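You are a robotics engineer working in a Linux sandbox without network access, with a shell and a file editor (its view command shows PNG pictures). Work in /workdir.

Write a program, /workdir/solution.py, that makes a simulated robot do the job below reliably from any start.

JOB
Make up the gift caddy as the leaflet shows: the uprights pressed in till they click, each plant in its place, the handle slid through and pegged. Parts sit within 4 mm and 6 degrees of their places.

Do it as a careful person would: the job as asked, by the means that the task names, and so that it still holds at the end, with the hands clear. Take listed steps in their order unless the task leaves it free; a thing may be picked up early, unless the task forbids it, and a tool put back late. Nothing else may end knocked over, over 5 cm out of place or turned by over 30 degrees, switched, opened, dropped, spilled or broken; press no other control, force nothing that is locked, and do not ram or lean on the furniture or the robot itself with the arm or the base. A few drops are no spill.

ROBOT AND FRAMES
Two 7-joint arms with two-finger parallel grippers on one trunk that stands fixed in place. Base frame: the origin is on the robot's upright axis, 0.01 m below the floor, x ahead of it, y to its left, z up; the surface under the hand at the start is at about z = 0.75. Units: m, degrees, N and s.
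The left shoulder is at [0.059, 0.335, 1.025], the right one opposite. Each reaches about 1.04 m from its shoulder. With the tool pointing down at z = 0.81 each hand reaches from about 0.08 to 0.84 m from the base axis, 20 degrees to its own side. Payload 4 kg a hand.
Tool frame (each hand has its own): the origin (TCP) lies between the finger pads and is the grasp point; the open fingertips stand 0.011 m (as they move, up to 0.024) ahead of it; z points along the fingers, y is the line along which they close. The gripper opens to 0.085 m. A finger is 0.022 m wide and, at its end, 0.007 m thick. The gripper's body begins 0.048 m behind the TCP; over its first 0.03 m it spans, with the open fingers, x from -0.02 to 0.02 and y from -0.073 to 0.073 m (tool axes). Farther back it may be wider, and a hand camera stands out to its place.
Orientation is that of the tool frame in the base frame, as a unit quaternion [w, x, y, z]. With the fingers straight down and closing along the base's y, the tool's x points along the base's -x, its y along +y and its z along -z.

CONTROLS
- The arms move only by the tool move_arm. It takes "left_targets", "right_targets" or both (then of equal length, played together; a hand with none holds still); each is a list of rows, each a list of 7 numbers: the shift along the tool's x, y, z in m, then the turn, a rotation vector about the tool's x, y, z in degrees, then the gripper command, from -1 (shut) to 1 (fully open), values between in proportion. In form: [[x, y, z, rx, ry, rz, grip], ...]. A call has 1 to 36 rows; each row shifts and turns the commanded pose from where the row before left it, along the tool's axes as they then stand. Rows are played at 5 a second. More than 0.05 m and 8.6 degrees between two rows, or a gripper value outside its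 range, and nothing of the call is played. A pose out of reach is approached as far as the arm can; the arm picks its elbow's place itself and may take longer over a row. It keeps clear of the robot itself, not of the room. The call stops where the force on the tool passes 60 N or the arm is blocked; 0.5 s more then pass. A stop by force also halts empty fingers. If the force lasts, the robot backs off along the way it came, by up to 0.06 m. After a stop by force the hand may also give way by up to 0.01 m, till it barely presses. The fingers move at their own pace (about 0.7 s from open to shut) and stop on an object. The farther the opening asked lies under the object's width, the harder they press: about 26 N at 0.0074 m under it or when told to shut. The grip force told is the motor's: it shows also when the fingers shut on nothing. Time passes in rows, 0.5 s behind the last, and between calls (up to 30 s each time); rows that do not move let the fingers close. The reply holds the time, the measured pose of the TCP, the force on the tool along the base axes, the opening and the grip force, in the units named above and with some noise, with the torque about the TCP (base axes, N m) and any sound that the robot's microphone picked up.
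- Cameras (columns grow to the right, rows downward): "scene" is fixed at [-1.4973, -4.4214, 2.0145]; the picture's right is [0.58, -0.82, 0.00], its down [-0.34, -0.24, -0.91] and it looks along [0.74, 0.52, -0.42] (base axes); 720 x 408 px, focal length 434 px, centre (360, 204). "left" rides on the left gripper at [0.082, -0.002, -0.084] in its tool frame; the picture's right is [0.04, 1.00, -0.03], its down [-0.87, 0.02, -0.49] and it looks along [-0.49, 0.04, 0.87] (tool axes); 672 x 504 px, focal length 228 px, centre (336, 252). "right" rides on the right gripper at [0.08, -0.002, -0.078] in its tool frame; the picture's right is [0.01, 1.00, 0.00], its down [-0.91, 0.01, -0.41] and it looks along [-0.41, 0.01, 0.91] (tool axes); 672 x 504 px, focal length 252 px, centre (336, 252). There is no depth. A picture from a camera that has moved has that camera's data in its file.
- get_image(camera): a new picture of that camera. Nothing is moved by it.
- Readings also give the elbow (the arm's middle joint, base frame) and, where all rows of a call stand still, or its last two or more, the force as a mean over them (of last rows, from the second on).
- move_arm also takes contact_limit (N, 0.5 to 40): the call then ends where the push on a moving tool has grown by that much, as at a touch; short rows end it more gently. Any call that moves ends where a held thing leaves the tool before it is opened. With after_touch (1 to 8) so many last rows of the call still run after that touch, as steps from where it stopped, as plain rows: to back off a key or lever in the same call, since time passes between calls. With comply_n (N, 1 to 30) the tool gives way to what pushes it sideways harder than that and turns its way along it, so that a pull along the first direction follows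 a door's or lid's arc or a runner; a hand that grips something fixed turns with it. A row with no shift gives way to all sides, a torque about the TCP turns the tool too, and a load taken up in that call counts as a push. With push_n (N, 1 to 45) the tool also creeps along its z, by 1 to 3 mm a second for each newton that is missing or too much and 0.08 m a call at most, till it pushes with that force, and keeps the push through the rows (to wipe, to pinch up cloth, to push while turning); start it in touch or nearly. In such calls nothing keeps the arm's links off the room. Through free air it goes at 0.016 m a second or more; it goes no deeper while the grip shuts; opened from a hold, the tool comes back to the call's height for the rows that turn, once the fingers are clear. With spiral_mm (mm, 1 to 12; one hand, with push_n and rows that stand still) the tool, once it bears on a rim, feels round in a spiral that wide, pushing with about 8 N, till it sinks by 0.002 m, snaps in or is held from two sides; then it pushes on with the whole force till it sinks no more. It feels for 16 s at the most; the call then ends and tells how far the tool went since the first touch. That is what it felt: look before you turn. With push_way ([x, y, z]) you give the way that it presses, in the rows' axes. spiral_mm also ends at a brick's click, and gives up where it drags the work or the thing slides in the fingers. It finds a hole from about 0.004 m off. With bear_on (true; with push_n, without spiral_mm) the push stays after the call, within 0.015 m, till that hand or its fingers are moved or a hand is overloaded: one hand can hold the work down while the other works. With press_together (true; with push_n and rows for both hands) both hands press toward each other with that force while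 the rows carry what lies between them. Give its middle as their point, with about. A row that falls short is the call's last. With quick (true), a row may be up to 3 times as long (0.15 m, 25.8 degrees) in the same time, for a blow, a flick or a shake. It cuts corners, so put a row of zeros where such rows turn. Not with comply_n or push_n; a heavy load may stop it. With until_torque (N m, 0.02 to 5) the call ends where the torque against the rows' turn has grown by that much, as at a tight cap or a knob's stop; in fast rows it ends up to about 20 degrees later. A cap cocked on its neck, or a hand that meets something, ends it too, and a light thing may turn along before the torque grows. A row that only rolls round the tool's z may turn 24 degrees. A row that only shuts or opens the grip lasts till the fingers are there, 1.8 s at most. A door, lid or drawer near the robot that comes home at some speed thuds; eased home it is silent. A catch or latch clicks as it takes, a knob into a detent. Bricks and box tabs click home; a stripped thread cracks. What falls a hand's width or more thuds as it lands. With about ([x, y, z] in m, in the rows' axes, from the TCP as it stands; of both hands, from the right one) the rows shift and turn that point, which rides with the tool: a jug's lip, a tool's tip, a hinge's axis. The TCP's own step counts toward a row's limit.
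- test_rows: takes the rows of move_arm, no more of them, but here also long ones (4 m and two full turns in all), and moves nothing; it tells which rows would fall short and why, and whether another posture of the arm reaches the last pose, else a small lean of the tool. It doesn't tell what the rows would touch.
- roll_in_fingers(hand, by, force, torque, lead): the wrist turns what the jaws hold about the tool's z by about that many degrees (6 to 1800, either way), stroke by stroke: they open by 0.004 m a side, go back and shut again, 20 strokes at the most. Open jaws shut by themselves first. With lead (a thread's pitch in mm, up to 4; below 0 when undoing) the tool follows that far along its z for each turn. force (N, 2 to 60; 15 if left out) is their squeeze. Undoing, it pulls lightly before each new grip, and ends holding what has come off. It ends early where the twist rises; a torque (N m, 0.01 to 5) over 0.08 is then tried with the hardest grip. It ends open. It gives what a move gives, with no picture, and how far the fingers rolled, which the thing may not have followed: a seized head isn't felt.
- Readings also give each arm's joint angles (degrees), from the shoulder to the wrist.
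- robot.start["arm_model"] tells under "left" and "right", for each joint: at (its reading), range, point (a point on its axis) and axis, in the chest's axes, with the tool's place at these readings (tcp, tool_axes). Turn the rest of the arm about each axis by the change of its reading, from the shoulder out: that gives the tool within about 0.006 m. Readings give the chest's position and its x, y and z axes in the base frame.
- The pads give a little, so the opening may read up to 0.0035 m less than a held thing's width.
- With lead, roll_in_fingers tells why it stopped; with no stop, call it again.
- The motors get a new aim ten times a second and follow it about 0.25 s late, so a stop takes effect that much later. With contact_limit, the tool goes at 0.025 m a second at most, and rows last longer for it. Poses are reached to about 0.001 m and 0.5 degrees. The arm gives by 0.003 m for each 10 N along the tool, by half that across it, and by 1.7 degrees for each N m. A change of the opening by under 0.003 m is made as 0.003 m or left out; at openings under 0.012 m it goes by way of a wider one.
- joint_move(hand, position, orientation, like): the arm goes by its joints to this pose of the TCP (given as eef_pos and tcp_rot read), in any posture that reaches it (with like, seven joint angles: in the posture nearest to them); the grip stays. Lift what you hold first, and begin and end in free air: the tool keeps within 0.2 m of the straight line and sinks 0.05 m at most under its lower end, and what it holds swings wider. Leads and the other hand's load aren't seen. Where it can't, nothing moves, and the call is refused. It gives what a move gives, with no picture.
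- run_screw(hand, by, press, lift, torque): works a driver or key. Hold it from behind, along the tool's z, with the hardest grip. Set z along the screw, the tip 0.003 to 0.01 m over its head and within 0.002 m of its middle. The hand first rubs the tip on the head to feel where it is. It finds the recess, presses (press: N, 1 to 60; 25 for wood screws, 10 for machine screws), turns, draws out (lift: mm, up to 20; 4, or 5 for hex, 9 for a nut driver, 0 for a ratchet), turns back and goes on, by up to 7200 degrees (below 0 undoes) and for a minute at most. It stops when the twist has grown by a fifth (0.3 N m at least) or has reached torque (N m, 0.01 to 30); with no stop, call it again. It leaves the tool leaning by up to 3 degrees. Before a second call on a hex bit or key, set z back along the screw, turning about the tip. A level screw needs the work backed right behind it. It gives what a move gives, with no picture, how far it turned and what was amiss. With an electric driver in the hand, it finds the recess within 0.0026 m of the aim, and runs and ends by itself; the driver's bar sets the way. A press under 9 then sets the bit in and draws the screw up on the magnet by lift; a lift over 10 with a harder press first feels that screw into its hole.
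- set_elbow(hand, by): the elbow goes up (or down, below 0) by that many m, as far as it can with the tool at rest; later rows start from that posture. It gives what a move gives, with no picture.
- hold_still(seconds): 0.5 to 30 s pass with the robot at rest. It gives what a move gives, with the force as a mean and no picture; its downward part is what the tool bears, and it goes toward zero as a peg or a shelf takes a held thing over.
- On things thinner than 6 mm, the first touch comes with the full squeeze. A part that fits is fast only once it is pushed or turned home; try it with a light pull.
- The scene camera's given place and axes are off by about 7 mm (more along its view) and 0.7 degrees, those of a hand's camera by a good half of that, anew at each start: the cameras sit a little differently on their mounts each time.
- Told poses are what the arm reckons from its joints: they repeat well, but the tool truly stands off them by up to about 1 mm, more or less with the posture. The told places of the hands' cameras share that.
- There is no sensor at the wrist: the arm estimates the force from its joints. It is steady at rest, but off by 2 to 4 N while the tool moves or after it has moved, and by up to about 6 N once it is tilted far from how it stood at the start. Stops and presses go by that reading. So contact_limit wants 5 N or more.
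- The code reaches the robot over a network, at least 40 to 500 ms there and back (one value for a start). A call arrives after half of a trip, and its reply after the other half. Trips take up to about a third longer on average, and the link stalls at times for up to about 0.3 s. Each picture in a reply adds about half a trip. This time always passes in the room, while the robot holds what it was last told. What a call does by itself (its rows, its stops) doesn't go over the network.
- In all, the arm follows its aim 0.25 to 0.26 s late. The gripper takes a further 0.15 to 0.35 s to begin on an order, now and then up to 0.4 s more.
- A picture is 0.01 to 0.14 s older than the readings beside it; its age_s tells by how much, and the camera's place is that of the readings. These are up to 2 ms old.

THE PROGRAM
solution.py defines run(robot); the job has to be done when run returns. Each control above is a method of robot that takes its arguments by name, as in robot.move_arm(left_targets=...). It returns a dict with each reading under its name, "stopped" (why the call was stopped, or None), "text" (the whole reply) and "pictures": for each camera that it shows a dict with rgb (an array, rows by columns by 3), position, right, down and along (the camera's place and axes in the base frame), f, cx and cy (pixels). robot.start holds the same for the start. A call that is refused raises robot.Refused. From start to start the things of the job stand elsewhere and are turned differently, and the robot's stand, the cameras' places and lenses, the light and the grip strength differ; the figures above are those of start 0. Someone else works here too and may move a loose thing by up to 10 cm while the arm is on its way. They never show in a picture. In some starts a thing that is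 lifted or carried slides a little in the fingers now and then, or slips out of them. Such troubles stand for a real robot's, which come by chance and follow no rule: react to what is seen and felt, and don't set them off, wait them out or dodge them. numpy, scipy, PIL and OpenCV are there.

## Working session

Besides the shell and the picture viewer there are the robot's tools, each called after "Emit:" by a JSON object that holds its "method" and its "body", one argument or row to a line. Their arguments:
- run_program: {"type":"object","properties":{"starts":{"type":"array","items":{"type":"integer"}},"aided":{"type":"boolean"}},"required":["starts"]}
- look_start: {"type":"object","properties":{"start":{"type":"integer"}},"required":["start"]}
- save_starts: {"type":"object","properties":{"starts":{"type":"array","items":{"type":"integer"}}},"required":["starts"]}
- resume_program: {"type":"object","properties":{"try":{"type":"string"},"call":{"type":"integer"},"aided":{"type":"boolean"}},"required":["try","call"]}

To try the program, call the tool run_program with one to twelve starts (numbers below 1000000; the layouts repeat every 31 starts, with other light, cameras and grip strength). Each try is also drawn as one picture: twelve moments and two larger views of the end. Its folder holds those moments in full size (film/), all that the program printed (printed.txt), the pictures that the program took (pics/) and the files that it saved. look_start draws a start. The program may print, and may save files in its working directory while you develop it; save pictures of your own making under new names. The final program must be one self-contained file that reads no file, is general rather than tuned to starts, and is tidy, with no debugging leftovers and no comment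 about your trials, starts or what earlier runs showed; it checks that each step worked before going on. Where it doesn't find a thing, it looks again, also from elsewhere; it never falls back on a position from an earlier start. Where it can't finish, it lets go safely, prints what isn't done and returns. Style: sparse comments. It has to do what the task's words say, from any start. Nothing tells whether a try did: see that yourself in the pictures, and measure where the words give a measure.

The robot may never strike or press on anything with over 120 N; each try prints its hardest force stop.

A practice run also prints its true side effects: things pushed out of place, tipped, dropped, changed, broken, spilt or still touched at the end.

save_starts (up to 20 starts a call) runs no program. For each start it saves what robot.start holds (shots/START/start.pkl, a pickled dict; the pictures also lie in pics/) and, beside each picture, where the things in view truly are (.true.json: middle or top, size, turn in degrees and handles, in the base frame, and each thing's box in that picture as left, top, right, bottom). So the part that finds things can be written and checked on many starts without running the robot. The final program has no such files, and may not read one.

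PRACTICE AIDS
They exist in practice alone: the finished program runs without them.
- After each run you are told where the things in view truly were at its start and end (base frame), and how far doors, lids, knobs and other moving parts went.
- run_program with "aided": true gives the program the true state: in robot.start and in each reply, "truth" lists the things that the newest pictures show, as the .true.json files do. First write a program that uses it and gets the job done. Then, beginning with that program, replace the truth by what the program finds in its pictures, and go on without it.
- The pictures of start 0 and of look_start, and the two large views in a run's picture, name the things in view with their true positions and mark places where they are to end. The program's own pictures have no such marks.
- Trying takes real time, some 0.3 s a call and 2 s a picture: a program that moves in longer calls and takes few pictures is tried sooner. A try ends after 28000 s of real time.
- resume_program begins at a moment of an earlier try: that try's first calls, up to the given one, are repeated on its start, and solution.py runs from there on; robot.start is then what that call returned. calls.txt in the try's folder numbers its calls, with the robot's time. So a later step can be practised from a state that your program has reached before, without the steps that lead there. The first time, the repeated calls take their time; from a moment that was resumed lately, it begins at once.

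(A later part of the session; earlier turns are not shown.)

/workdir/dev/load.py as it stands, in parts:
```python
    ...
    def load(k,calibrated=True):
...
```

Emit:
{"method": "run_program", "body": {
  "starts": [311,312,314,315,317,318,320,321,323,326,329,331],
  "aided": false
}}

```text
start 311: the program ran to its end; ended at 1250 s after 653 calls; force stops 0; side effects: none; picture: runs/062_start311/film.png
truly, at the start (base frame, m): plant caddy middle [0.61, -0.205, 0.753], turned -93.0 degrees; mini heather middle [0.44, 0.011, 0.802], turned -22.0 degrees; mini cyclamen middle [0.604, -0.006, 0.792], turned 125.0 degrees; mini heather middle [0.698, 0.143, 0.8], turned -165.0 degrees; mini heather middle [0.807, 0.125, 0.8], turned -145.0 degrees; mini cyclamen middle [0.498, 0.123, 0.792], turned 52.0 degrees; mini heather middle [0.748, -0.031, 0.802], turned -16.0 degrees; handle peg middle [0.491, -0.299, 0.755], turned -123.0 degrees; handle peg middle [0.6, -0.456, 0.755], turned -27.0 degrees; handle bar middle [0.44, -0.33, 0.744], turned -97.0 degrees; handle upright middle [0.524, -0.45, 0.83], turned -108.0 degrees; handle upright middle [0.506, -0.512, 0.83], turned 74.0 degrees; parts holder middle [0.504, -0.521, 0.747], turned -106.0 degrees
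truly, at the end (base frame, m): plant caddy middle [0.611, -0.206, 0.753], turned -93.0 degrees; mini heather middle [0.65, -0.274, 0.808], turned -41.0 degrees; mini cyclamen middle [0.655, -0.208, 0.798], turned 107.0 degrees; mini heather middle [0.658, -0.143, 0.805], turned -121.0 degrees; mini heather middle [0.564, -0.269, 0.805], turned -180.0 degrees; mini cyclamen middle [0.567, -0.205, 0.798], turned 18.0 degrees; mini heather middle [0.572, -0.137, 0.808], turned 54.0 degrees; handle peg middle [0.618, -0.077, 0.901], turned 75.0 degrees; handle bar middle [0.61, -0.208, 0.896], turned -93.0 degrees; handle upright middle [0.617, -0.094, 0.833], turned -93.0 degrees; handle upright middle [0.604, -0.317, 0.833], turned 87.0 degrees; baby pumpkin middle [0.504, 0.616, 0.752], turned 33.0 degrees; card punnet right front ear middle [0.532, 0.733, 0.735], turned to 0.0 degrees (shut 90.0, open 0.0)
truly, parts that move: card punnet right front ear turns from 90 (shut) to 0 (open) degrees: 0 at the start, 0 to 0 on the way, 0 at the end; card punnet right inner wall turns from 90 (shut) to 0 (open) degrees: -0 at the start, -0 to -0 on the way, -0 at the end; card punnet right wall top turns from 90 (shut) to 0 (open) degrees: -0 at the start, -0 to -0 on the way, -0 at the end; card punnet right outer wall turns from 90 (shut) to 0 (open) degrees: 0 at the start, 0 to 0 on the way, 0 at the end
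Setback: the purple heather didn't hold
Setback: the white heather slipped out of the fingers
The gift caddy is made up.

start 312: the program ran to its end; ended at 1022 s after 497 calls; force stops 0; side effects: none; picture: runs/062_start312/film.png
truly, at the start (base frame, m): plant caddy middle [0.67, -0.259, 0.751], turned 161.0 degrees; mini heather middle [0.777, 0.13, 0.802], turned 49.0 degrees; mini cyclamen middle [0.553, -0.082, 0.791], turned 157.0 degrees; mini heather middle [0.683, -0.007, 0.799], turned -106.0 degrees; mini heather middle [0.567, 0.01, 0.799], turned -166.0 degrees; mini cyclamen middle [0.64, 0.167, 0.791], turned -147.0 degrees; mini heather middle [0.71, -0.08, 0.802], turned -33.0 degrees; handle peg middle [0.661, -0.405, 0.752], turned 97.0 degrees; handle peg middle [0.609, -0.362, 0.752], turned 20.0 degrees; handle bar middle [0.451, -0.136, 0.741], turned -103.0 degrees; handle upright middle [0.522, -0.445, 0.831], turned 90.0 degrees; handle upright middle [0.522, -0.512, 0.831], turned 90.0 degrees; parts holder middle [0.522, -0.522, 0.744], turned -90.0 degrees
truly, at the end (base frame, m): plant caddy middle [0.67, -0.259, 0.751], turned 161.0 degrees; mini heather middle [0.589, -0.278, 0.808], turned 90.0 degrees; mini cyclamen middle [0.685, -0.218, 0.797], turned 136.0 degrees; mini heather middle [0.72, -0.325, 0.805], turned -143.0 degrees; mini heather middle [0.62, -0.192, 0.805], turned -138.0 degrees; mini cyclamen middle [0.656, -0.301, 0.797], turned 166.0 degrees; mini heather middle [0.75, -0.238, 0.808], turned -97.0 degrees; handle peg middle [0.541, -0.214, 0.904], turned 105.0 degrees; handle bar middle [0.67, -0.259, 0.9], turned -19.0 degrees; handle upright middle [0.56, -0.22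, 0.833], turned 161.0 degrees; handle upright middle [0.78, -0.298, 0.833], turned 161.0 degrees; baby pumpkin middle [0.525, 0.6, 0.749], turned 97.0 degrees
truly, parts that move: card punnet right inner wall turns from 90 (shut) to 0 (open) degrees: -0 at the start, -0 to -0 on the way, -0 at the end; card punnet right wall top turns from 90 (shut) to 0 (open) degrees: -0 at the start, -0 to -0 on the way, -0 at the end; card punnet right front ear turns from 90 (shut) to 0 (open) degrees: 0 at the start, 0 to 0 on the way, 0 at the end
The gift caddy is made up.

start 314: the program ran to its end; ended at 1030 s after 535 calls; force stops 0; side effects: none; picture: runs/062_start314/film.png
truly, at the start (base frame, m): plant caddy middle [0.686, -0.099, 0.763], turned -117.0 degrees; mini heather middle [0.599, 0.227, 0.812], turned -127.0 degrees; mini cyclamen middle [0.498, 0.219, 0.801], turned 99.0 degrees; mini heather middle [0.571, 0.117, 0.809], turned -173.0 degrees; mini heather middle [0.466, 0.331, 0.809], turned 178.0 degrees; mini cyclamen middle [0.617, 0.372, 0.801], turned -77.0 degrees; mini heather middle [0.685, 0.236, 0.812], turned -96.0 degrees; handle peg middle [0.474, -0.179, 0.765], turned -136.0 degrees; handle peg middle [0.751, -0.394, 0.765], turned 41.0 degrees; handle bar middle [0.512, -0.083, 0.753], turned -81.0 degrees; handle upright middle [0.511, -0.337, 0.84], turned 119.0 degrees; handle upright middle [0.541, -0.393, 0.84], turned 119.0 degrees; parts holder middle [0.546, -0.402, 0.756], turned -61.0 degrees
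truly, at the end (base frame, m): plant caddy middle [0.686, -0.099, 0.763], turned -116.0 degrees; mini heather middle [0.696, -0.179, 0.818], turned -147.0 degrees; mini cyclamen middle [0.725, -0.119, 0.807], turned 88.0 degrees; mini heather middle [0.753, -0.058, 0.815], turned 161.0 degrees; mini heather middle [0.618, -0.139, 0.815], turned -167.0 degrees; mini cyclamen middle [0.647, -0.08, 0.807], turned -148.0 degrees; mini heather middle [0.676, -0.018, 0.818], turned -123.0 degrees; handle peg middle [0.629, -0.217, 0.91], turned -148.0 degrees; handle bar middle [0.687, -0.099, 0.906], turned -116.0 degrees; handle upright middle [0.735, 0.001, 0.842], turned 64.0 degrees; handle upright middle [0.637, -0.199, 0.842], turned 64.0 degrees; baby pumpkin middle [0.48, 0.697, 0.762], turned 126.0 degrees; card punnet right front ear middle [0.406, 0.854, 0.745], turned to 0.0 degrees (shut 90.0, open 0.0); card punnet right inner wall middle [0.492, 0.799, 0.745], turned to -0.0 degrees (shut 90.0, open 0.0); card punnet right wall top middle [0.488, 0.828, 0.745], turned to -0.0 degrees (shut 90.0, open 0.0); card punnet right outer wall middle [0.485, 0.857, 0.745], turned to 0.0 degrees (shut 90.0, open 0.0)
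truly, parts that move: card punnet right front ear turns from 90 (shut) to 0 (open) degrees: 0 at the start, 0 to 0 on the way, 0 at the end; card punnet right inner wall turns from 90 (shut) to 0 (open) degrees: -0 at the start, -0 to -0 on the way, -0 at the end; card punnet right wall top turns from 90 (shut) to 0 (open) degrees: -0 at the start, -0 to -0 on the way, -0 at the end; card punnet right outer wall turns from 90 (shut) to 0 (open) degrees: 0 at the start, 0 to 0 on the way, 0 at the end; card punnet right back ear turns from 90 (shut) to 0 (open) degrees: -0 at the start, -0 to -0 on the way, -0 at the end; card punnet front wall turns from 90 (shut) to 0 (open) degrees: -0 at the start, -0 to -0 on the way, -0 at the end
The gift caddy is made up.

start 315: the program ran to its end; ended at 1278 s after 631 calls; force stops 0; side effects: none; picture: runs/062_start315/film.png
truly, at the start (base frame, m): plant caddy middle [0.532, -0.196, 0.753], turned 86.0 degrees; mini heather middle [0.666, 0.136, 0.806], turned 52.0 degrees; mini cyclamen middle [0.497, 0.081, 0.795], turned -98.0 degrees; mini heather middle [0.553, 0.019, 0.803], turned 137.0 degrees; mini heather middle [0.683, 0.216, 0.803], turned 109.0 degrees; mini cyclamen middle [0.395, 0.076, 0.795], turned 10.0 degrees; mini heather middle [0.492, 0.192, 0.806], turned 60.0 degrees; handle peg middle [0.407, -0.66, 0.755], turned 146.0 degrees; handle peg middle [0.455, -0.613, 0.755], turned -52.0 degrees; handle bar middle [0.401, -0.133, 0.743], turned 75.0 degrees; handle upright middle [0.62, -0.406, 0.837], turned 53.0 degrees; handle upright middle [0.578, -0.461, 0.837], turned 53.0 degrees; parts holder middle [0.572, -0.469, 0.746], turned -127.0 degrees; leaflet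 middle [0.862, -0.158, 0.872], turned -105.0 degrees
truly, at the end (base frame, m): plant caddy middle [0.532, -0.196, 0.753], turned 86.0 degrees; mini heather middle [0.491, -0.12, 0.812], turned 33.0 degrees; mini cyclamen middle [0.485, -0.193, 0.801], turned -116.0 degrees; mini heather middle [0.583, -0.126, 0.81], turned 110.0 degrees; mini heather middle [0.481, -0.264, 0.81], turned 44.0 degrees; mini cyclamen middle [0.579, -0.199, 0.801], turned -24.0 degrees; mini heather middle [0.574, -0.271, 0.812], turned -35.0 degrees; handle peg middle [0.522, -0.338, 0.912], turned -173.0 degrees; handle peg middle [0.541, -0.055, 0.912], turned 5.0 degrees; handle bar middle [0.532, -0.196, 0.908], turned 86.0 degrees; handle upright middle [0.54, -0.075, 0.839], turned 86.0 degrees; handle upright middle [0.524, -0.316, 0.839], turned 86.0 degrees; corner cap middle [0.338, -1.077, 0.85], turned -96.0 degrees; card punnet right front ear middle [0.525, 0.788, 0.733], turned to 0.0 degrees (shut 90.0, open 0.0)
truly, parts that move: card punnet right inner wall turns from 90 (shut) to 0 (open) degrees: -0 at the start, -0 to -0 on the way, -0 at the end; card punnet right front ear turns from 90 (shut) to 0 (open) degrees: 0 at the start, 0 to 0 on the way, 0 at the end; card punnet right wall top turns from 90 (shut) to 0 (open) degrees: -0 at the start, -0 to -0 on the way, -0 at the end
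Setback: the white heather slipped out of the fingers
Setback: the handle isn't where it was
The gift caddy is made up.

start 317: the program ran to its end; ended at 1433 s after 671 calls; force stops 0; side effects: none; picture: runs/062_start317/film.png
truly, at the start (base frame, m): plant caddy middle [0.724, -0.287, 0.754], turned -91.0 degrees; mini heather middle [0.777, 0.186, 0.805], turned -177.0 degrees; mini cyclamen middle [0.571, 0.05, 0.794], turned -55.0 degrees; mini heather middle [0.607, 0.158, 0.802], turned 173.0 degrees; mini heather middle [0.72, 0.089, 0.802], turned -114.0 degrees; mini cyclamen middle [0.825, -0.018, 0.794], turned 103.0 degrees; mini heather middle [0.67, -0.089, 0.805], turned 114.0 degrees; handle peg middle [0.587, -0.71, 0.756], turned -159.0 degrees; handle peg middle [0.644, -0.525, 0.756], turned 54.0 degrees; handle bar middle [0.566, -0.3, 0.744], turned -83.0 degrees; handle upright middle [0.736, -0.475, 0.835], turned 82.0 degrees; handle upright middle [0.73, -0.542, 0.835], turned 84.0 degrees; parts holder middle [0.729, -0.552, 0.747], turned -96.0 degrees
truly, at the end (base frame, m): plant caddy middle [0.725, -0.287, 0.754], turned -91.0 degrees; mini heather middle [0.68, -0.216, 0.811], turned 168.0 degrees; mini cyclamen middle [0.769, -0.287, 0.8], turned -101.0 degrees; mini heather middle [0.677, -0.355, 0.809], turned 111.0 degrees; mini heather middle [0.771, -0.22, 0.809], turned -121.0 degrees; mini cyclamen middle [0.68, -0.286, 0.8], turned 102.0 degrees; handle peg middle [0.728, -0.151, 0.908], turned -116.0 degrees; handle bar middle [0.725, -0.289, 0.904], turned -91.0 degrees; handle upright middle [0.727, -0.17, 0.837], turned 89.0 degrees; handle upright middle [0.722, -0.404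, 0.837], turned 89.0 degrees
truly, parts that move: card punnet right front ear turns from 90 (shut) to 0 (open) degrees: 0 at the start, 0 to 0 on the way, 0 at the end; card punnet right inner wall turns from 90 (shut) to 0 (open) degrees: -0 at the start, -0 to -0 on the way, -0 at the end; card punnet right wall top turns from 90 (shut) to 0 (open) degrees: -0 at the start, -0 to -0 on the way, -0 at the end; card punnet right outer wall turns from 90 (shut) to 0 (open) degrees: 0 at the start, 0 to 0 on the way, 0 at the end; card punnet front wall turns from 90 (shut) to 0 (open) degrees: -0 at the start, -0 to -0 on the way, -0 at the end; card punnet left front ear turns from 90 (shut) to 0 (open) degrees: -0 at the start, -0 to -0 on the way, -0 at the end
The gift caddy is made up.

start 318: the program ran to its end; ended at 1238 s after 568 calls; force stops 0; side effects: none; picture: runs/062_start318/film.png
truly, at the start (base frame, m): plant caddy middle [0.568, -0.139, 0.75], turned -83.0 degrees; mini heather middle [0.631, 0.057, 0.8], turned -45.0 degrees; mini cyclamen middle [0.527, 0.342, 0.789], turned 71.0 degrees; mini heather middle [0.559, 0.045, 0.797], turned 40.0 degrees; mini heather middle [0.748, 0.23, 0.797], turned -6.0 degrees; mini cyclamen middle [0.584, 0.203, 0.789], turned -59.0 degrees; mini heather middle [0.437, 0.266, 0.8], turned 21.0 degrees; handle peg middle [0.68, -0.322, 0.752], turned 147.0 degrees; handle peg middle [0.709, -0.239, 0.752], turned 132.0 degrees; handle bar middle [0.436, -0.118, 0.74], turned -85.0 degrees; handle upright middle [0.545, -0.396, 0.829], turned 83.0 degrees; handle upright middle [0.536, -0.461, 0.829], turned 83.0 degrees; parts holder middle [0.535, -0.471, 0.743],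 turned -97.0 degrees
truly, at the end (base frame, m): plant caddy middle [0.569, -0.138, 0.75], turned -83.0 degrees; mini heather middle [0.621, -0.201, 0.806], turned -128.0 degrees; mini cyclamen middle [0.525, -0.143, 0.796], turned -11.0 degrees; mini heather middle [0.604, -0.066, 0.804], turned -118.0 degrees; mini heather middle [0.535, -0.211, 0.804], turned -86.0 degrees; mini cyclamen middle [0.614, -0.133, 0.796], turned -82.0 degrees; mini heather middle [0.515, -0.077, 0.806], turned -61.0 degrees; handle peg middle [0.585, -0.271, 0.901], turned 155.0 degrees; handle peg middle [0.551, -0.004, 0.901], turned -160.0 degrees; handle bar middle [0.568, -0.137, 0.896], turned -83.0 degrees; handle upright middle [0.584, -0.251, 0.831], turned 97.0 degrees; handle upright middle [0.554, -0.025, 0.831], turned 98.0 degrees; baby pumpkin middle [0.489, 0.691, 0.749], turned 60.0 degrees; card punnet right inner wall middle [0.507, 0.768, 0.732], turned to -0.0 degrees (shut 90.0, open 0.0); card punnet right wall top middle [0.505, 0.797, 0.732], turned to -0.0 degrees (shut 90.0, open 0.0); card punnet right outer wall middle [0.502, 0.827, 0.732], turned to 0.0 degrees (shut 90.0, open 0.0)
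truly, parts that move: card punnet right inner wall turns from 90 (shut) to 0 (open) degrees: -0 at the start, -0 to -0 on the way, -0 at the end; card punnet right wall top turns from 90 (shut) to 0 (open) degrees: -0 at the start, -0 to -0 on the way, -0 at the end; card punnet right outer wall turns from 90 (shut) to 0 (open) degrees: 0 at the start, 0 to 0 on the way, 0 at the end; card punnet right front ear turns from 90 (shut) to 0 (open) degrees: 0 at the start, 0 to 0 on the way, 0 at the end
Setback: the white heather slipped out of the fingers
The gift caddy is made up.

start 320: the program ran to its end; ended at 1269 s after 660 calls; force stops 0; side effects: none; picture: runs/062_start320/film.png
truly, at the start (base frame, m): plant caddy middle [0.687, -0.124, 0.768], turned -84.0 degrees; mini heather middle [0.546, 0.281, 0.821], turned 6.0 degrees; mini cyclamen middle [0.882, 0.236, 0.809], turned -84.0 degrees; mini heather middle [0.483, 0.123, 0.818], turned 136.0 degrees; mini heather middle [0.729, 0.332, 0.818], turned -112.0 degrees; mini cyclamen middle [0.649, 0.057, 0.809], turned -143.0 degrees; mini heather middle [0.666, 0.195, 0.821], turned 105.0 degrees; handle peg middle [0.717, -0.382, 0.77], turned -146.0 degrees; handle peg middle [0.776, -0.388, 0.77], turned 88.0 degrees; handle bar middle [0.552, -0.156, 0.757], turned -87.0 degrees; handle upright middle [0.634, -0.372, 0.851], turned 88.0 degrees; handle upright middle [0.631, -0.441, 0.851], turned 88.0 degrees
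truly, at the end (base frame, m): plant caddy middle [0.688, -0.124, 0.768], turned -84.0 degrees; mini heather middle [0.634, -0.057, 0.827], turned 1.0 degrees; mini cyclamen middle [0.735, -0.119, 0.816], turned -110.0 degrees; mini heather middle [0.726, -0.047, 0.824], turned 100.0 degrees; mini heather middle [0.649, -0.201, 0.824], turned -177.0 degrees; mini cyclamen middle [0.642, -0.129, 0.816], turned -138.0 degrees; mini heather middle [0.743, -0.191, 0.827], turned 125.0 degrees; handle peg middle [0.673, 0.017, 0.927], turned -95.0 degrees; handle bar middle [0.688, -0.124, 0.922], turned -84.0 degrees; handle upright middle [0.7, -0.244, 0.853], turned 96.0 degrees; handle upright middle [0.676, -0.004, 0.853], turned 96.0 degrees; baby pumpkin middle [0.483, 0.645, 0.765], turned 75.0 degrees; card punnet right front ear middle [0.511, 0.813, 0.748], turned to 0.0 degrees (shut 90.0, open 0.0)
truly, parts that move: card punnet right front ear turns from 90 (shut) to 0 (open) degrees: 0 at the start, 0 to 0 on the way, 0 at the end; card punnet right inner wall turns from 90 (shut) to 0 (open) degrees: -0 at the start, -0 to -0 on the way, -0 at the end; card punnet right wall top turns from 90 (shut) to 0 (open) degrees: -0 at the start, -0 to -0 on the way, -0 at the end
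Setback: the red cyclamen slipped out of the fingers
The gift caddy is made up.

start 321: the program ran to its end; ended at 1149 s after 566 calls; force stops 0; side effects: none; picture: runs/062_start321/film.png
truly, at the start (base frame, m): plant caddy middle [0.553, -0.307, 0.768], turned -84.0 degrees; mini heather middle [0.687, 0.012, 0.818], turned 117.0 degrees; mini cyclamen middle [0.531, 0.058, 0.807], turned 64.0 degrees; mini heather middle [0.617, -0.036, 0.815], turned -129.0 degrees; mini heather middle [0.4, -0.372, 0.815], turned -10.0 degrees; mini cyclamen middle [0.688, -0.088, 0.807], turned -56.0 degrees; mini heather middle [0.657, 0.13, 0.818], turned -7.0 degrees; handle peg middle [0.75, -0.523, 0.769], turned -46.0 degrees; handle peg middle [0.363, -0.453, 0.769], turned -39.0 degrees; handle bar middle [0.42, -0.145, 0.758], turned -99.0 degrees; handle upright middle [0.481, -0.496, 0.847], turned 107.0 degrees; handle upright middle [0.5, -0.559, 0.847], turned 107.0 degrees; parts holder middle [0.503, -0.569, 0.761], turned -73.0 degrees
truly, at the end (base frame, m): plant caddy middle [0.553, -0.307, 0.768], turned -84.0 degrees; mini heather middle [0.607, -0.371, 0.824], turned 64.0 degrees; mini cyclamen middle [0.598, -0.304, 0.813], turned 32.0 degrees; mini heather middle [0.589, -0.234, 0.821], turned -120.0 degrees; mini heather middle [0.517, -0.379, 0.821], turned 90.0 degrees; mini cyclamen middle [0.51, -0.312, 0.813], turned -80.0 degrees; mini heather middle [0.501, -0.243, 0.824], turned 13.0 degrees; handle peg middle [0.539, -0.173, 0.919], turned 73.0 degrees; handle bar middle [0.553, -0.307, 0.915], turned -84.0 degrees; handle upright middle [0.54, -0.193, 0.849], turned 97.0 degrees; handle upright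 middle [0.566, -0.421, 0.849], turned 97.0 degrees; parts holder middle [0.503, -0.569, 0.761], turned -73.0 degrees
truly, parts that move: card punnet right front ear turns from 90 (shut) to 0 (open) degrees: 0 at the start, 0 to 0 on the way, 0 at the end; card punnet right inner wall turns from 90 (shut) to 0 (open) degrees: -0 at the start, -0 to -0 on the way, -0 at the end; card punnet right wall top turns from 90 (shut) to 0 (open) degrees: -0 at the start, -0 to -0 on the way, -0 at the end; card punnet right outer wall turns from 90 (shut) to 0 (open) degrees: 0 at the start, 0 to 0 on the way, 0 at the end
Setback: the upright: it still stands proud
The gift caddy is made up.

start 323: the program ran to its end; ended at 1016 s after 509 calls; force stops 0; side effects: none; picture: runs/062_start323/film.png
truly, at the start (base frame, m): plant caddy middle [0.536, -0.241, 0.768], turned -113.0 degrees; mini heather middle [0.569, 0.238, 0.818], turned -118.0 degrees; mini cyclamen middle [0.463, 0.226, 0.808], turned 142.0 degrees; mini heather middle [0.542, 0.085, 0.816], turned 164.0 degrees; mini heather middle [0.442, -0.003, 0.816], turned -78.0 degrees; mini cyclamen middle [0.463, 0.082, 0.808], turned -38.0 degrees; mini heather middle [0.657, 0.052, 0.818], turned 130.0 degrees; handle peg middle [0.548, -0.712, 0.77], turned -66.0 degrees; handle peg middle [0.419, -0.488, 0.77], turned -62.0 degrees; handle bar middle [0.368, -0.243, 0.758], turned -94.0 degrees; handle upright middle [0.571, -0.5, 0.848], turned 89.0 degrees; handle upright middle [0.57, -0.566, 0.848], turned 89.0 degrees; parts holder middle [0.57, -0.577, 0.761], turned -91.0 degrees
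truly, at the end (base frame, m): plant caddy middle [0.536, -0.242, 0.768], turned -113.0 degrees; mini heather middle [0.522, -0.158, 0.825], turned -168.0 degrees; mini cyclamen middle [0.496, -0.224, 0.814], turned 148.0 degrees; mini heather middle [0.466, -0.286, 0.822], turned 92.0 degrees; mini heather middle [0.604, -0.197, 0.822], turned -102.0 degrees; mini cyclamen middle [0.577, -0.259, 0.814], turned -106.0 degrees; mini heather middle [0.55, -0.323, 0.825], turned 45.0 degrees; handle peg middle [0.59, -0.116, 0.92], turned -90.0 degrees; handle peg middle [0.481, -0.366, 0.92], turned -40.0 degrees; handle bar middle [0.536, -0.241, 0.915], turned -113.0 degrees; handle upright middle [0.581, -0.136, 0.85], turned 67.0 degrees; handle upright middle [0.49, -0.347, 0.85], turned 67.0 degrees; baby pumpkin middle [0.459, 0.589, 0.766], turned 11.0 degrees
truly, parts that move: card punnet right inner wall turns from 90 (shut) to 0 (open) degrees: -0 at the start, -0 to -0 on the way, -0 at the end; card punnet right back ear turns from 90 (shut) to 0 (open) degrees: -0 at the start, -0 to -0 on the way, -0 at the end; card punnet right outer wall turns from 90 (shut) to 0 (open) degrees: 0 at the start, 0 to 0 on the way, 0 at the end; card punnet right wall top turns from 90 (shut) to 0 (open) degrees: -0 at the start, -0 to -0 on the way, -0 at the end; card punnet right front ear turns from 90 (shut) to 0 (open) degrees: 0 at the start, 0 to 0 on the way, 0 at the end; card punnet front wall turns from 90 (shut) to 0 (open) degrees: -0 at the start, -0 to -0 on the way, -0 at the end
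The gift caddy is made up.

start 326: the program ran to its end; ended at 922 s after 503 calls; force stops 0; side effects: none; picture: runs/062_start326/film.png
truly, at the start (base frame, m): plant caddy middle [0.634, -0.137, 0.757], turned -102.0 degrees; mini heather middle [0.721, 0.253, 0.808], turned 37.0 degrees; mini cyclamen middle [0.822, 0.11, 0.797], turned 165.0 degrees; mini heather middle [0.465, 0.287, 0.805], turned 156.0 degrees; mini heather middle [0.488, -0.004, 0.805], turned -93.0 degrees; mini cyclamen middle [0.563, 0.268, 0.797], turned 51.0 degrees; mini heather middle [0.619, 0.092, 0.808], turned -138.0 degrees; handle peg middle [0.405, -0.434, 0.758], turned -89.0 degrees; handle peg middle [0.748, -0.285, 0.758], turned -43.0 degrees; handle bar middle [0.463, -0.217, 0.746], turned 78.0 degrees; handle upright middle [0.591, -0.323, 0.838], turned 67.0 degrees; handle upright middle [0.564, -0.386, 0.838], turned 67.0 degrees; parts holder middle [0.56, -0.395, 0.749], turned -113.0 degrees
truly, at the end (base frame, m): plant caddy middle [0.634, -0.137, 0.757], turned -102.0 degrees; mini heather middle [0.604, -0.06, 0.815], turned 10.0 degrees; mini cyclamen middle [0.591, -0.128, 0.803], turned 79.0 degrees; mini heather middle [0.574, -0.196, 0.812], turned 91.0 degrees; mini heather middle [0.693, -0.077, 0.812], turned -137.0 degrees; mini cyclamen middle [0.678, -0.147, 0.803], turned 55.0 degrees; mini heather middle [0.665, -0.217, 0.815], turned 106.0 degrees; handle peg middle [0.606, -0.273, 0.913], turned -146.0 degrees; handle peg middle [0.663, -0.001, 0.913], turned -25.0 degrees; handle bar middle [0.634, -0.137, 0.908], turned -102.0 degrees; handle upright middle [0.658, -0.021, 0.84], turned 78.0 degrees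; handle upright middle [0.61, -0.253, 0.84], turned 78.0 degrees; corner cap middle [0.437, -1.03, 0.849], turned -95.0 degrees
truly, parts that move: card punnet right inner wall turns from 90 (shut) to 0 (open) degrees: -0 at the start, -0 to -0 on the way, -0 at the end
The gift caddy is made up.

start 329: the program ran to its end; ended at 962 s after 538 calls; force stops 0; side effects: none; picture: runs/062_start329/film.png
truly, at the start (base frame, m): plant caddy middle [0.725, -0.132, 0.752], turned 115.0 degrees; mini heather middle [0.583, 0.202, 0.8], turned 147.0 degrees; mini cyclamen middle [0.632, 0.303, 0.789], turned 100.0 degrees; mini heather middle [0.714, 0.243, 0.797], turned -90.0 degrees; mini heather middle [0.509, 0.278, 0.797], turned 169.0 degrees; mini cyclamen middle [0.656, 0.076, 0.789], turned 29.0 degrees; mini heather middle [0.569, 0.117, 0.8], turned 158.0 degrees; handle peg middle [0.551, -0.575, 0.753], turned 65.0 degrees; handle peg middle [0.528, -0.419, 0.753], turned -29.0 degrees; handle bar middle [0.554, -0.16, 0.742], turned -85.0 degrees; handle upright middle [0.719, -0.366, 0.827], turned 133.0 degrees; handle upright middle [0.762, -0.412, 0.827], turned 133.0 degrees
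truly, at the end (base frame, m): plant caddy middle [0.725, -0.131, 0.752], turned 115.0 degrees; mini heather middle [0.659, -0.09, 0.805], turned 171.0 degrees; mini cyclamen middle [0.687, -0.149, 0.795], turned 35.0 degrees; mini heather middle [0.715, -0.208, 0.803], turned -83.0 degrees; mini heather middle [0.737, -0.054, 0.803], turned 151.0 degrees; mini cyclamen middle [0.763, -0.112, 0.795], turned 9.0 degrees; mini heather middle [0.791, -0.172, 0.805], turned 77.0 degrees; handle peg middle [0.779, -0.248, 0.896], turned 135.0 degrees; handle peg middle [0.67, -0.014, 0.896], turned -4.0 degrees; handle bar middle [0.725, -0.131, 0.892], turned -65.0 degrees; handle upright middle [0.771, -0.23, 0.829], turned 115.0 degrees; handle upright middle [0.679, -0.032, 0.829], turned 115.0 degrees; card punnet right front ear middle [0.494, 0.775, 0.734], turned to 0.0 degrees (shut 90.0, open 0.0); baby pumpkin middle [0.475, 0.58, 0.751], turned 13.0 degrees
truly, parts that move: card punnet right front ear turns from 90 (shut) to 0 (open) degrees: 0 at the start, 0 to 0 on the way, 0 at the end; card punnet right inner wall turns from 90 (shut) to 0 (open) degrees: -0 at the start, -0 to -0 on the way, -0 at the end; card punnet right wall top turns from 90 (shut) to 0 (open) degrees: -0 at the start, -0 to -0 on the way, -0 at the end; card punnet right back ear turns from 90 (shut) to 0 (open) degrees: -0 at the start, -0 to -0 on the way, -0 at the end; card punnet right outer wall turns from 90 (shut) to 0 (open) degrees: 0 at the start, 0 to 0 on the way, 0 at the end
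The gift caddy is made up.

start 331: the program ran to its end; ended at 860 s after 506 calls; force stops 0; side effects: none; picture: runs/062_start331/film.png
truly, at the start (base frame, m): plant caddy middle [0.584, -0.165, 0.764], turned 112.0 degrees; mini heather middle [0.581, 0.168, 0.814], turned -169.0 degrees; mini cyclamen middle [0.415, 0.059, 0.803], turned 23.0 degrees; mini heather middle [0.585, 0.069, 0.811], turned 5.0 degrees; mini heather middle [0.548, 0.284, 0.811], turned -98.0 degrees; mini cyclamen middle [0.686, 0.136, 0.803], turned -132.0 degrees; mini heather middle [0.465, 0.141, 0.814], turned -73.0 degrees; handle peg middle [0.588, -0.59, 0.766], turned 81.0 degrees; handle bar middle [0.41, -0.173, 0.754], turned -83.0 degrees; handle upright middle [0.574, -0.358, 0.843], turned 92.0 degrees; handle upright middle [0.577, -0.424, 0.843], turned 92.0 degrees; parts holder middle [0.577, -0.434, 0.757], turned -88.0 degrees; leaflet middle [0.86, -0.02, 0.887], turned -85.0 degrees
truly, at the end (base frame, m): plant caddy middle [0.584, -0.165, 0.764], turned 112.0 degrees; mini heather middle [0.516, -0.118, 0.82], turned -162.0 degrees; mini cyclamen middle [0.625, -0.15, 0.809], turned -14.0 degrees; mini heather middle [0.602, -0.084, 0.818], turned 11.0 degrees; mini heather middle [0.568, -0.245, 0.818], turned 164.0 degrees; mini cyclamen middle [0.543, -0.181, 0.809], turned -156.0 degrees; mini heather middle [0.652, -0.213, 0.82], turned -112.0 degrees; handle peg middle [0.535, -0.041, 0.915], turned -131.0 degrees; handle bar middle [0.584, -0.167, 0.91], turned -68.0 degrees; handle upright middle [0.626, -0.272, 0.845], turned 112.0 degrees; handle upright middle [0.542, -0.059, 0.845], turned 112.0 degrees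; baby pumpkin middle [0.426, 0.661, 0.763], turned 115.0 degrees; card punnet right front ear middle [0.432, 0.796, 0.745], turned to 0.0 degrees (shut 90.0, open 0.0); card punnet right inner wall middle [0.515, 0.735, 0.745], turned to -0.0 degrees (shut 90.0, open 0.0); card punnet right outer wall middle [0.512, 0.794, 0.745], turned to 0.0 degrees (shut 90.0, open 0.0); card punnet front wall middle [0.425, 0.92, 0.745], turned to -0.0 degrees (shut 90.0, open 0.0)
truly, parts that move: card punnet right front ear turns from 90 (shut) to 0 (open) degrees: 0 at the start, 0 to 0 on the way, 0 at the end; card punnet right inner wall turns from 90 (shut) to 0 (open) degrees: -0 at the start, -0 to -0 on the way, -0 at the end; card punnet right outer wall turns from 90 (shut) to 0 (open) degrees: 0 at the start, 0 to 0 on the way, 0 at the end; card punnet front wall turns from 90 (shut) to 0 (open) degrees: -0 at the start, -0 to -0 on the way, -0 at the end; card punnet right wall top turns from 90 (shut) to 0 (open) degrees: -0 at the start, -0 to -0 on the way, -0 at the end
The gift caddy is made up.
```

```bash
cd /workdir/dev && python endview.py 062_start311:0.611,-0.206,0.753 062_start312:0.67,-0.259,0.751 062_start314:0.686,-0.099,0.763 062_start315:0.532,-0.196,0.753 062_start317:0.725,-0.287,0.754 062_start318:0.569,-0.138,0.75 062_start320:0.688,-0.124,0.768 062_start321:0.553,-0.307,0.768 062_start323:0.536,-0.242,0.768 062_start326:0.634,-0.137,0.757 062_start329:0.725,-0.131,0.752 062_start331:0.584,-0.165,0.764; cmp ../solution.py bak/final3/solution.py && echo same; cat endview.py; ls -la /tmp/e.png; wc ../solution.py
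```

```text
same
import sys, glob, json, re, cv2, numpy as np
# endview.py RUN:x,y,z ...  -> /tmp/e.png (two rectified close-ups of the caddy from the last survey)
tiles=[]
for arg in sys.argv[1:]:
    run,c=arg.split(':'); c=np.array(eval(c))+(0,0,0.075)
    P=sorted(glob.glob(f'/workdir/runs/{run}/pics/*.png'),key=lambda p:int(re.findall(r'(\d+)_\w+\.png',p)[0]))[-13:]
    for p in (P[0],P[-2]):
        j=json.load(open(p[:-3]+'json')); im=cv2.imread(p); e=np.array(j['position'])
        R=np.array([j['right'],j['down'],j['along']]); K=np.array([[j['f'],0,j['cx']],[0,j['f'],j['cy']],[0,0,1]])
        z=(c-e)/np.linalg.norm(c-e); x=np.cross(z,(0,0,1)); x/=np.linalg.norm(x); V=np.array([x,np.cross(z,x),z])
        f=np.linalg.norm(c-e)*820; K2=np.array([[f,0,165],[0,f,150],[0,0,1]])
        t=cv2.warpPerspective(im,K2@V@R.T@np.linalg.inv(K),(330,280),flags=cv2.INTER_CUBIC)
        cv2.putText(t,run,(3,14),0,0.5,(0,255,255),1); tiles.append(t)
while len(tiles)%4: tiles.append(tiles[0]*0)
cv2.imwrite('/tmp/e.png',np.vstack([np.hstack(tiles[i:i+4]) for i in range(0,len(tiles),4)]))
-rw-r--r-- 1 agent agent 3788081 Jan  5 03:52 /tmp/e.png
  2283  14314 118248 ../solution.py
```

View /tmp/e.png

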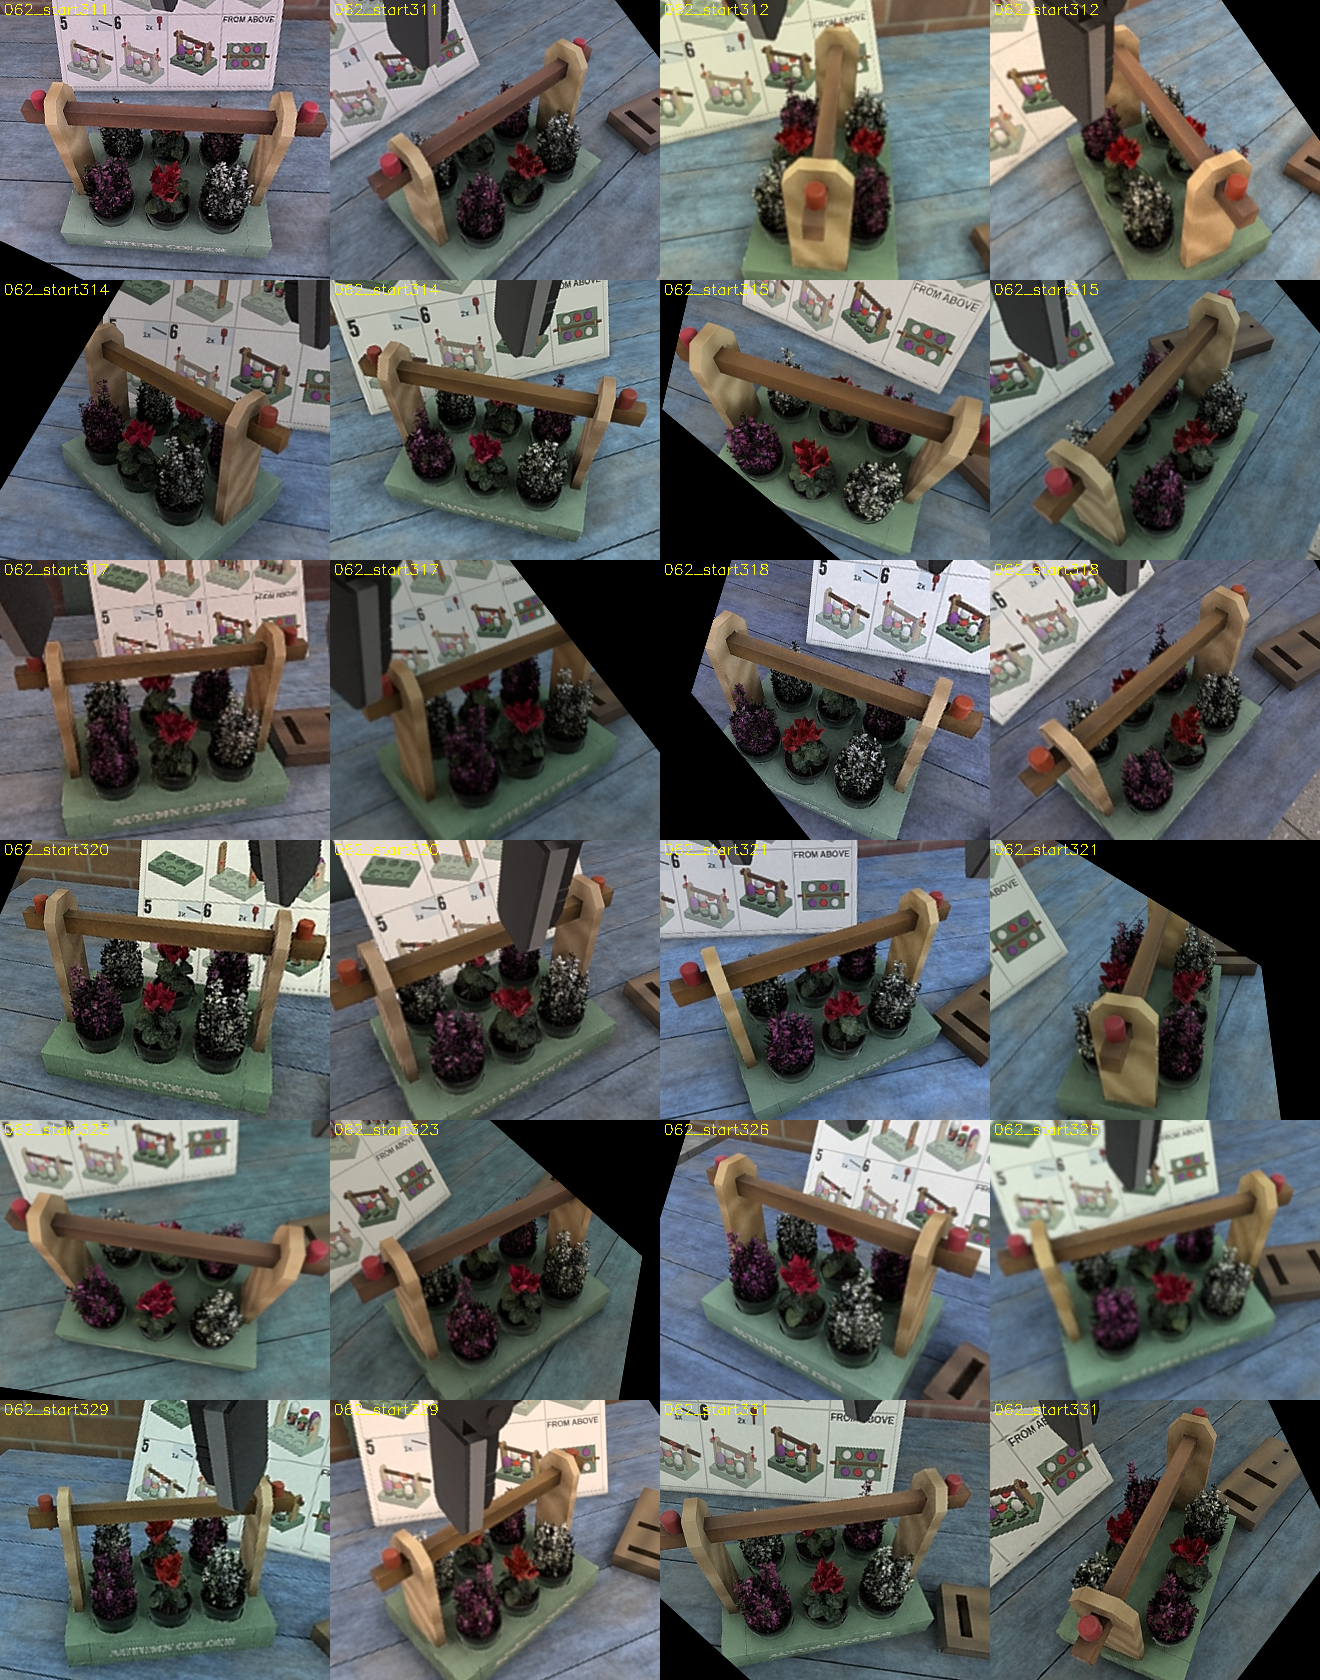

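```bash
cd /workdir/runs/062_start312 && ls . film; tail -15 printed.txt; cd /workdir/dev && cat > /tmp/v312.py <<'E'
import glob, json, re, cv2, numpy as np
c=np.array((0.67,-0.259,0.751))+(0,0,0.09)
P=sorted(glob.glob('/workdir/runs/062_start312/pics/*.png'),key=lambda p:int(re.findall(r'(\d+)_\w+\.png',p)[0]))[-20:]
tiles=[]
for p in P:
    try: j=json.load(open(p[:-3]+'json'))
    except Exception: continue
    im=cv2.imread(p); e=np.array(j['position'])
    R=np.array([j['right'],j['down'],j['along']]); K=np.array([[j['f'],0,j['cx']],[0,j['f'],j['cy']],[0,0,1]])
    z=(c-e)/np.linalg.norm(c-e); x=np.cross(z,(0,0,1)); x/=np.linalg.norm(x); V=np.array([x,np.cross(z,x),z])
    f=np.linalg.norm(c-e)*750; K2=np.array([[f,0,165],[0,f,150],[0,0,1]])
    t=cv2.warpPerspective(im,K2@V@R.T@np.linalg.inv(K),(330,300),flags=cv2.INTER_CUBIC)
    cv2.putText(t,p.split('/')[-1],(3,14),0,0.5,(0,255,255),1); tiles.append(t)
while len(tiles)%4: tiles.append(tiles[0]*0)
cv2.imwrite('/tmp/f.png',np.vstack([np.hstack(tiles[i:i+4]) for i in range(0,len(tiles),4)]))
E
python /tmp/v312.py
```

```text
.:
calls.txt
film
film.png
pics
printed.txt
solution.py

film:
00_0s.png
01_33s.png
02_70s.png
03_132s.png
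04_190s.png
05_237s.png
06_329s.png
07_411s.png
08_579s.png
09_794s.png
10_882s.png
11_1022s.png
The gift caddy is made up.
```

View /tmp/f.png

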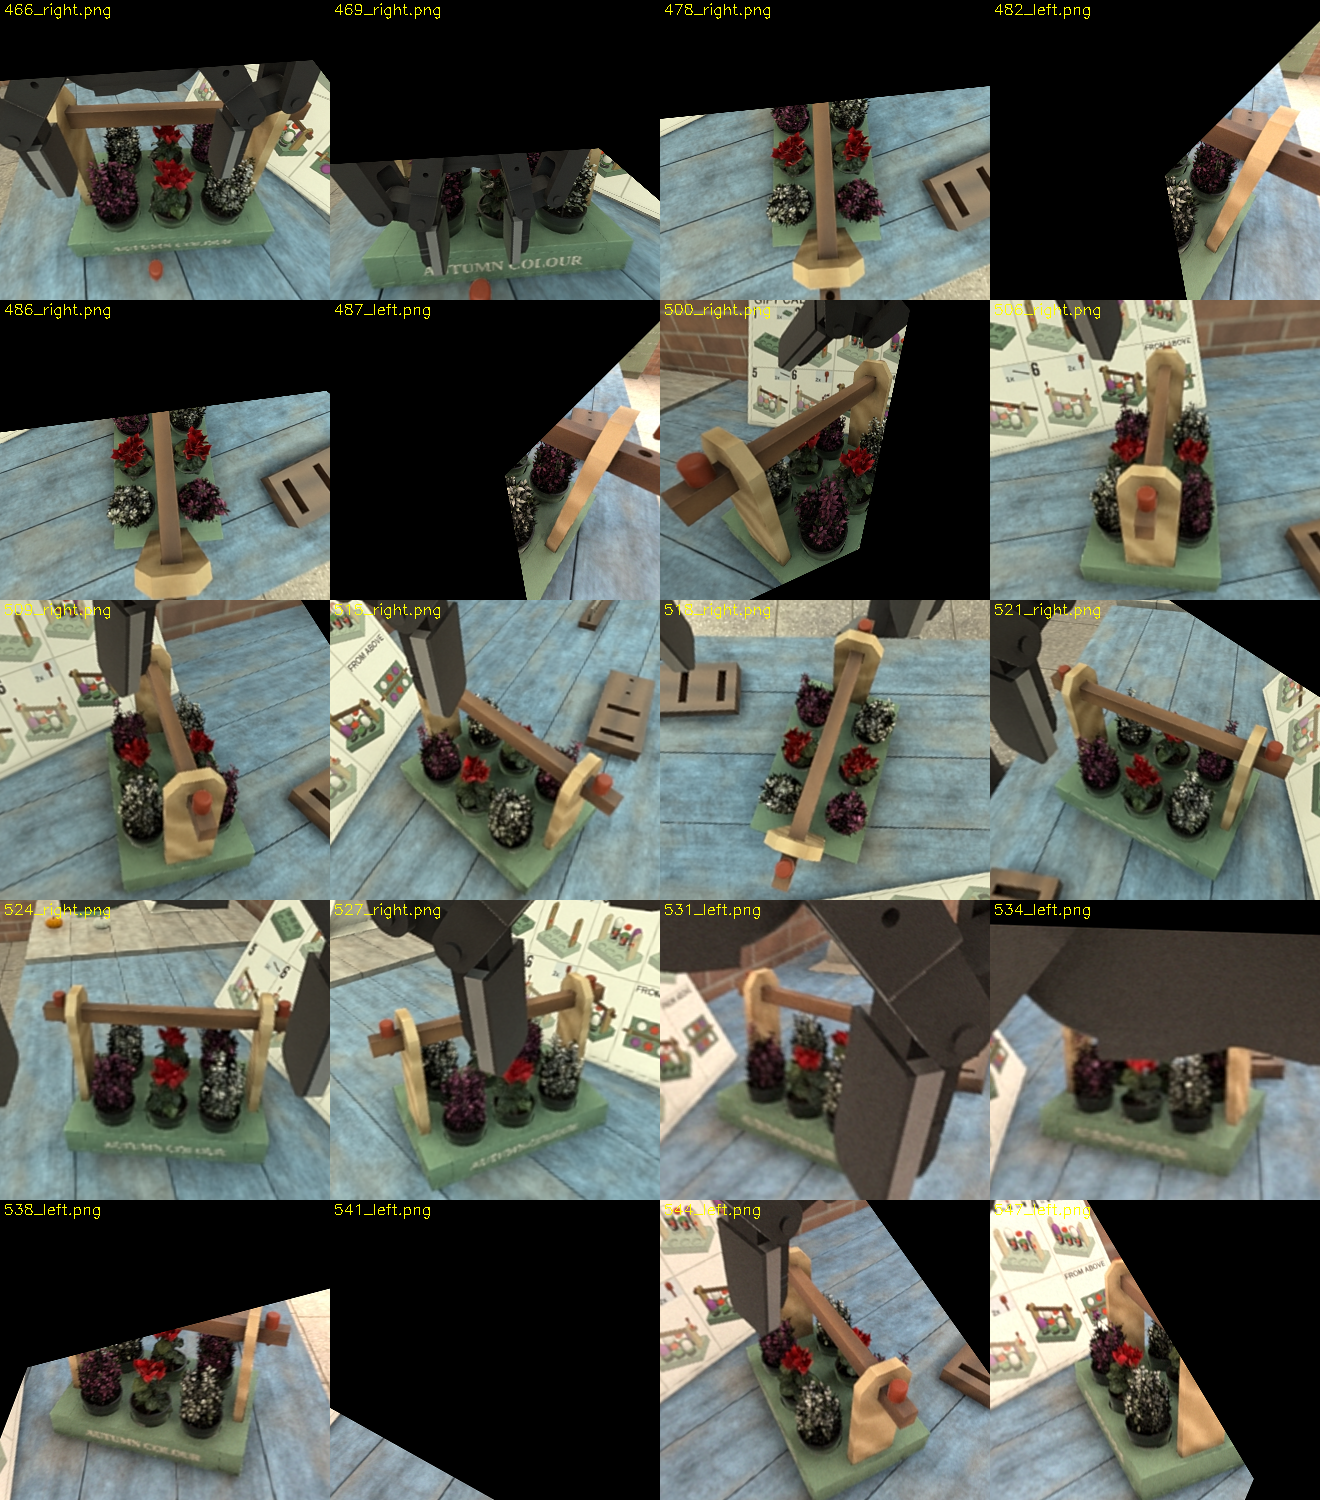

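```bash
cd /workdir/runs; for d in 062_start*; do echo "== $d $(cmp -s $d/solution.py ../solution.py && echo same-code)"; cat $d/printed.txt; done; cd ..; grep -nE "open\(|imread|imwrite|pickle|truth|np\.save|np\.load" solution.py; grep -nE "^(import|from) " solution.py
```

```text
== 062_start311 same-code
Setback: the purple heather didn't hold
Setback: the white heather slipped out of the fingers
The gift caddy is made up.
== 062_start312 same-code
The gift caddy is made up.
== 062_start314 same-code
The gift caddy is made up.
== 062_start315 same-code
Setback: the white heather slipped out of the fingers
Setback: the handle isn't where it was
The gift caddy is made up.
== 062_start317 same-code
The gift caddy is made up.
== 062_start318 same-code
Setback: the white heather slipped out of the fingers
The gift caddy is made up.
== 062_start320 same-code
Setback: the red cyclamen slipped out of the fingers
The gift caddy is made up.
== 062_start321 same-code
Setback: the upright: it still stands proud
The gift caddy is made up.
== 062_start323 same-code
The gift caddy is made up.
== 062_start326 same-code
The gift caddy is made up.
== 062_start329 same-code
The gift caddy is made up.
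== 062_start331 same-code
The gift caddy is made up.
2:import itertools
3:from contextlib import suppress
4:from copy import copy
5:from functools import cached_property, lru_cache
7:import cv2
8:import numpy as np
9:from numpy.linalg import inv
10:from scipy import ndimage
11:from scipy.sparse.csgraph import dijkstra
12:from scipy.spatial import Delaunay
13:from scipy.spatial.transform import Rotation
```

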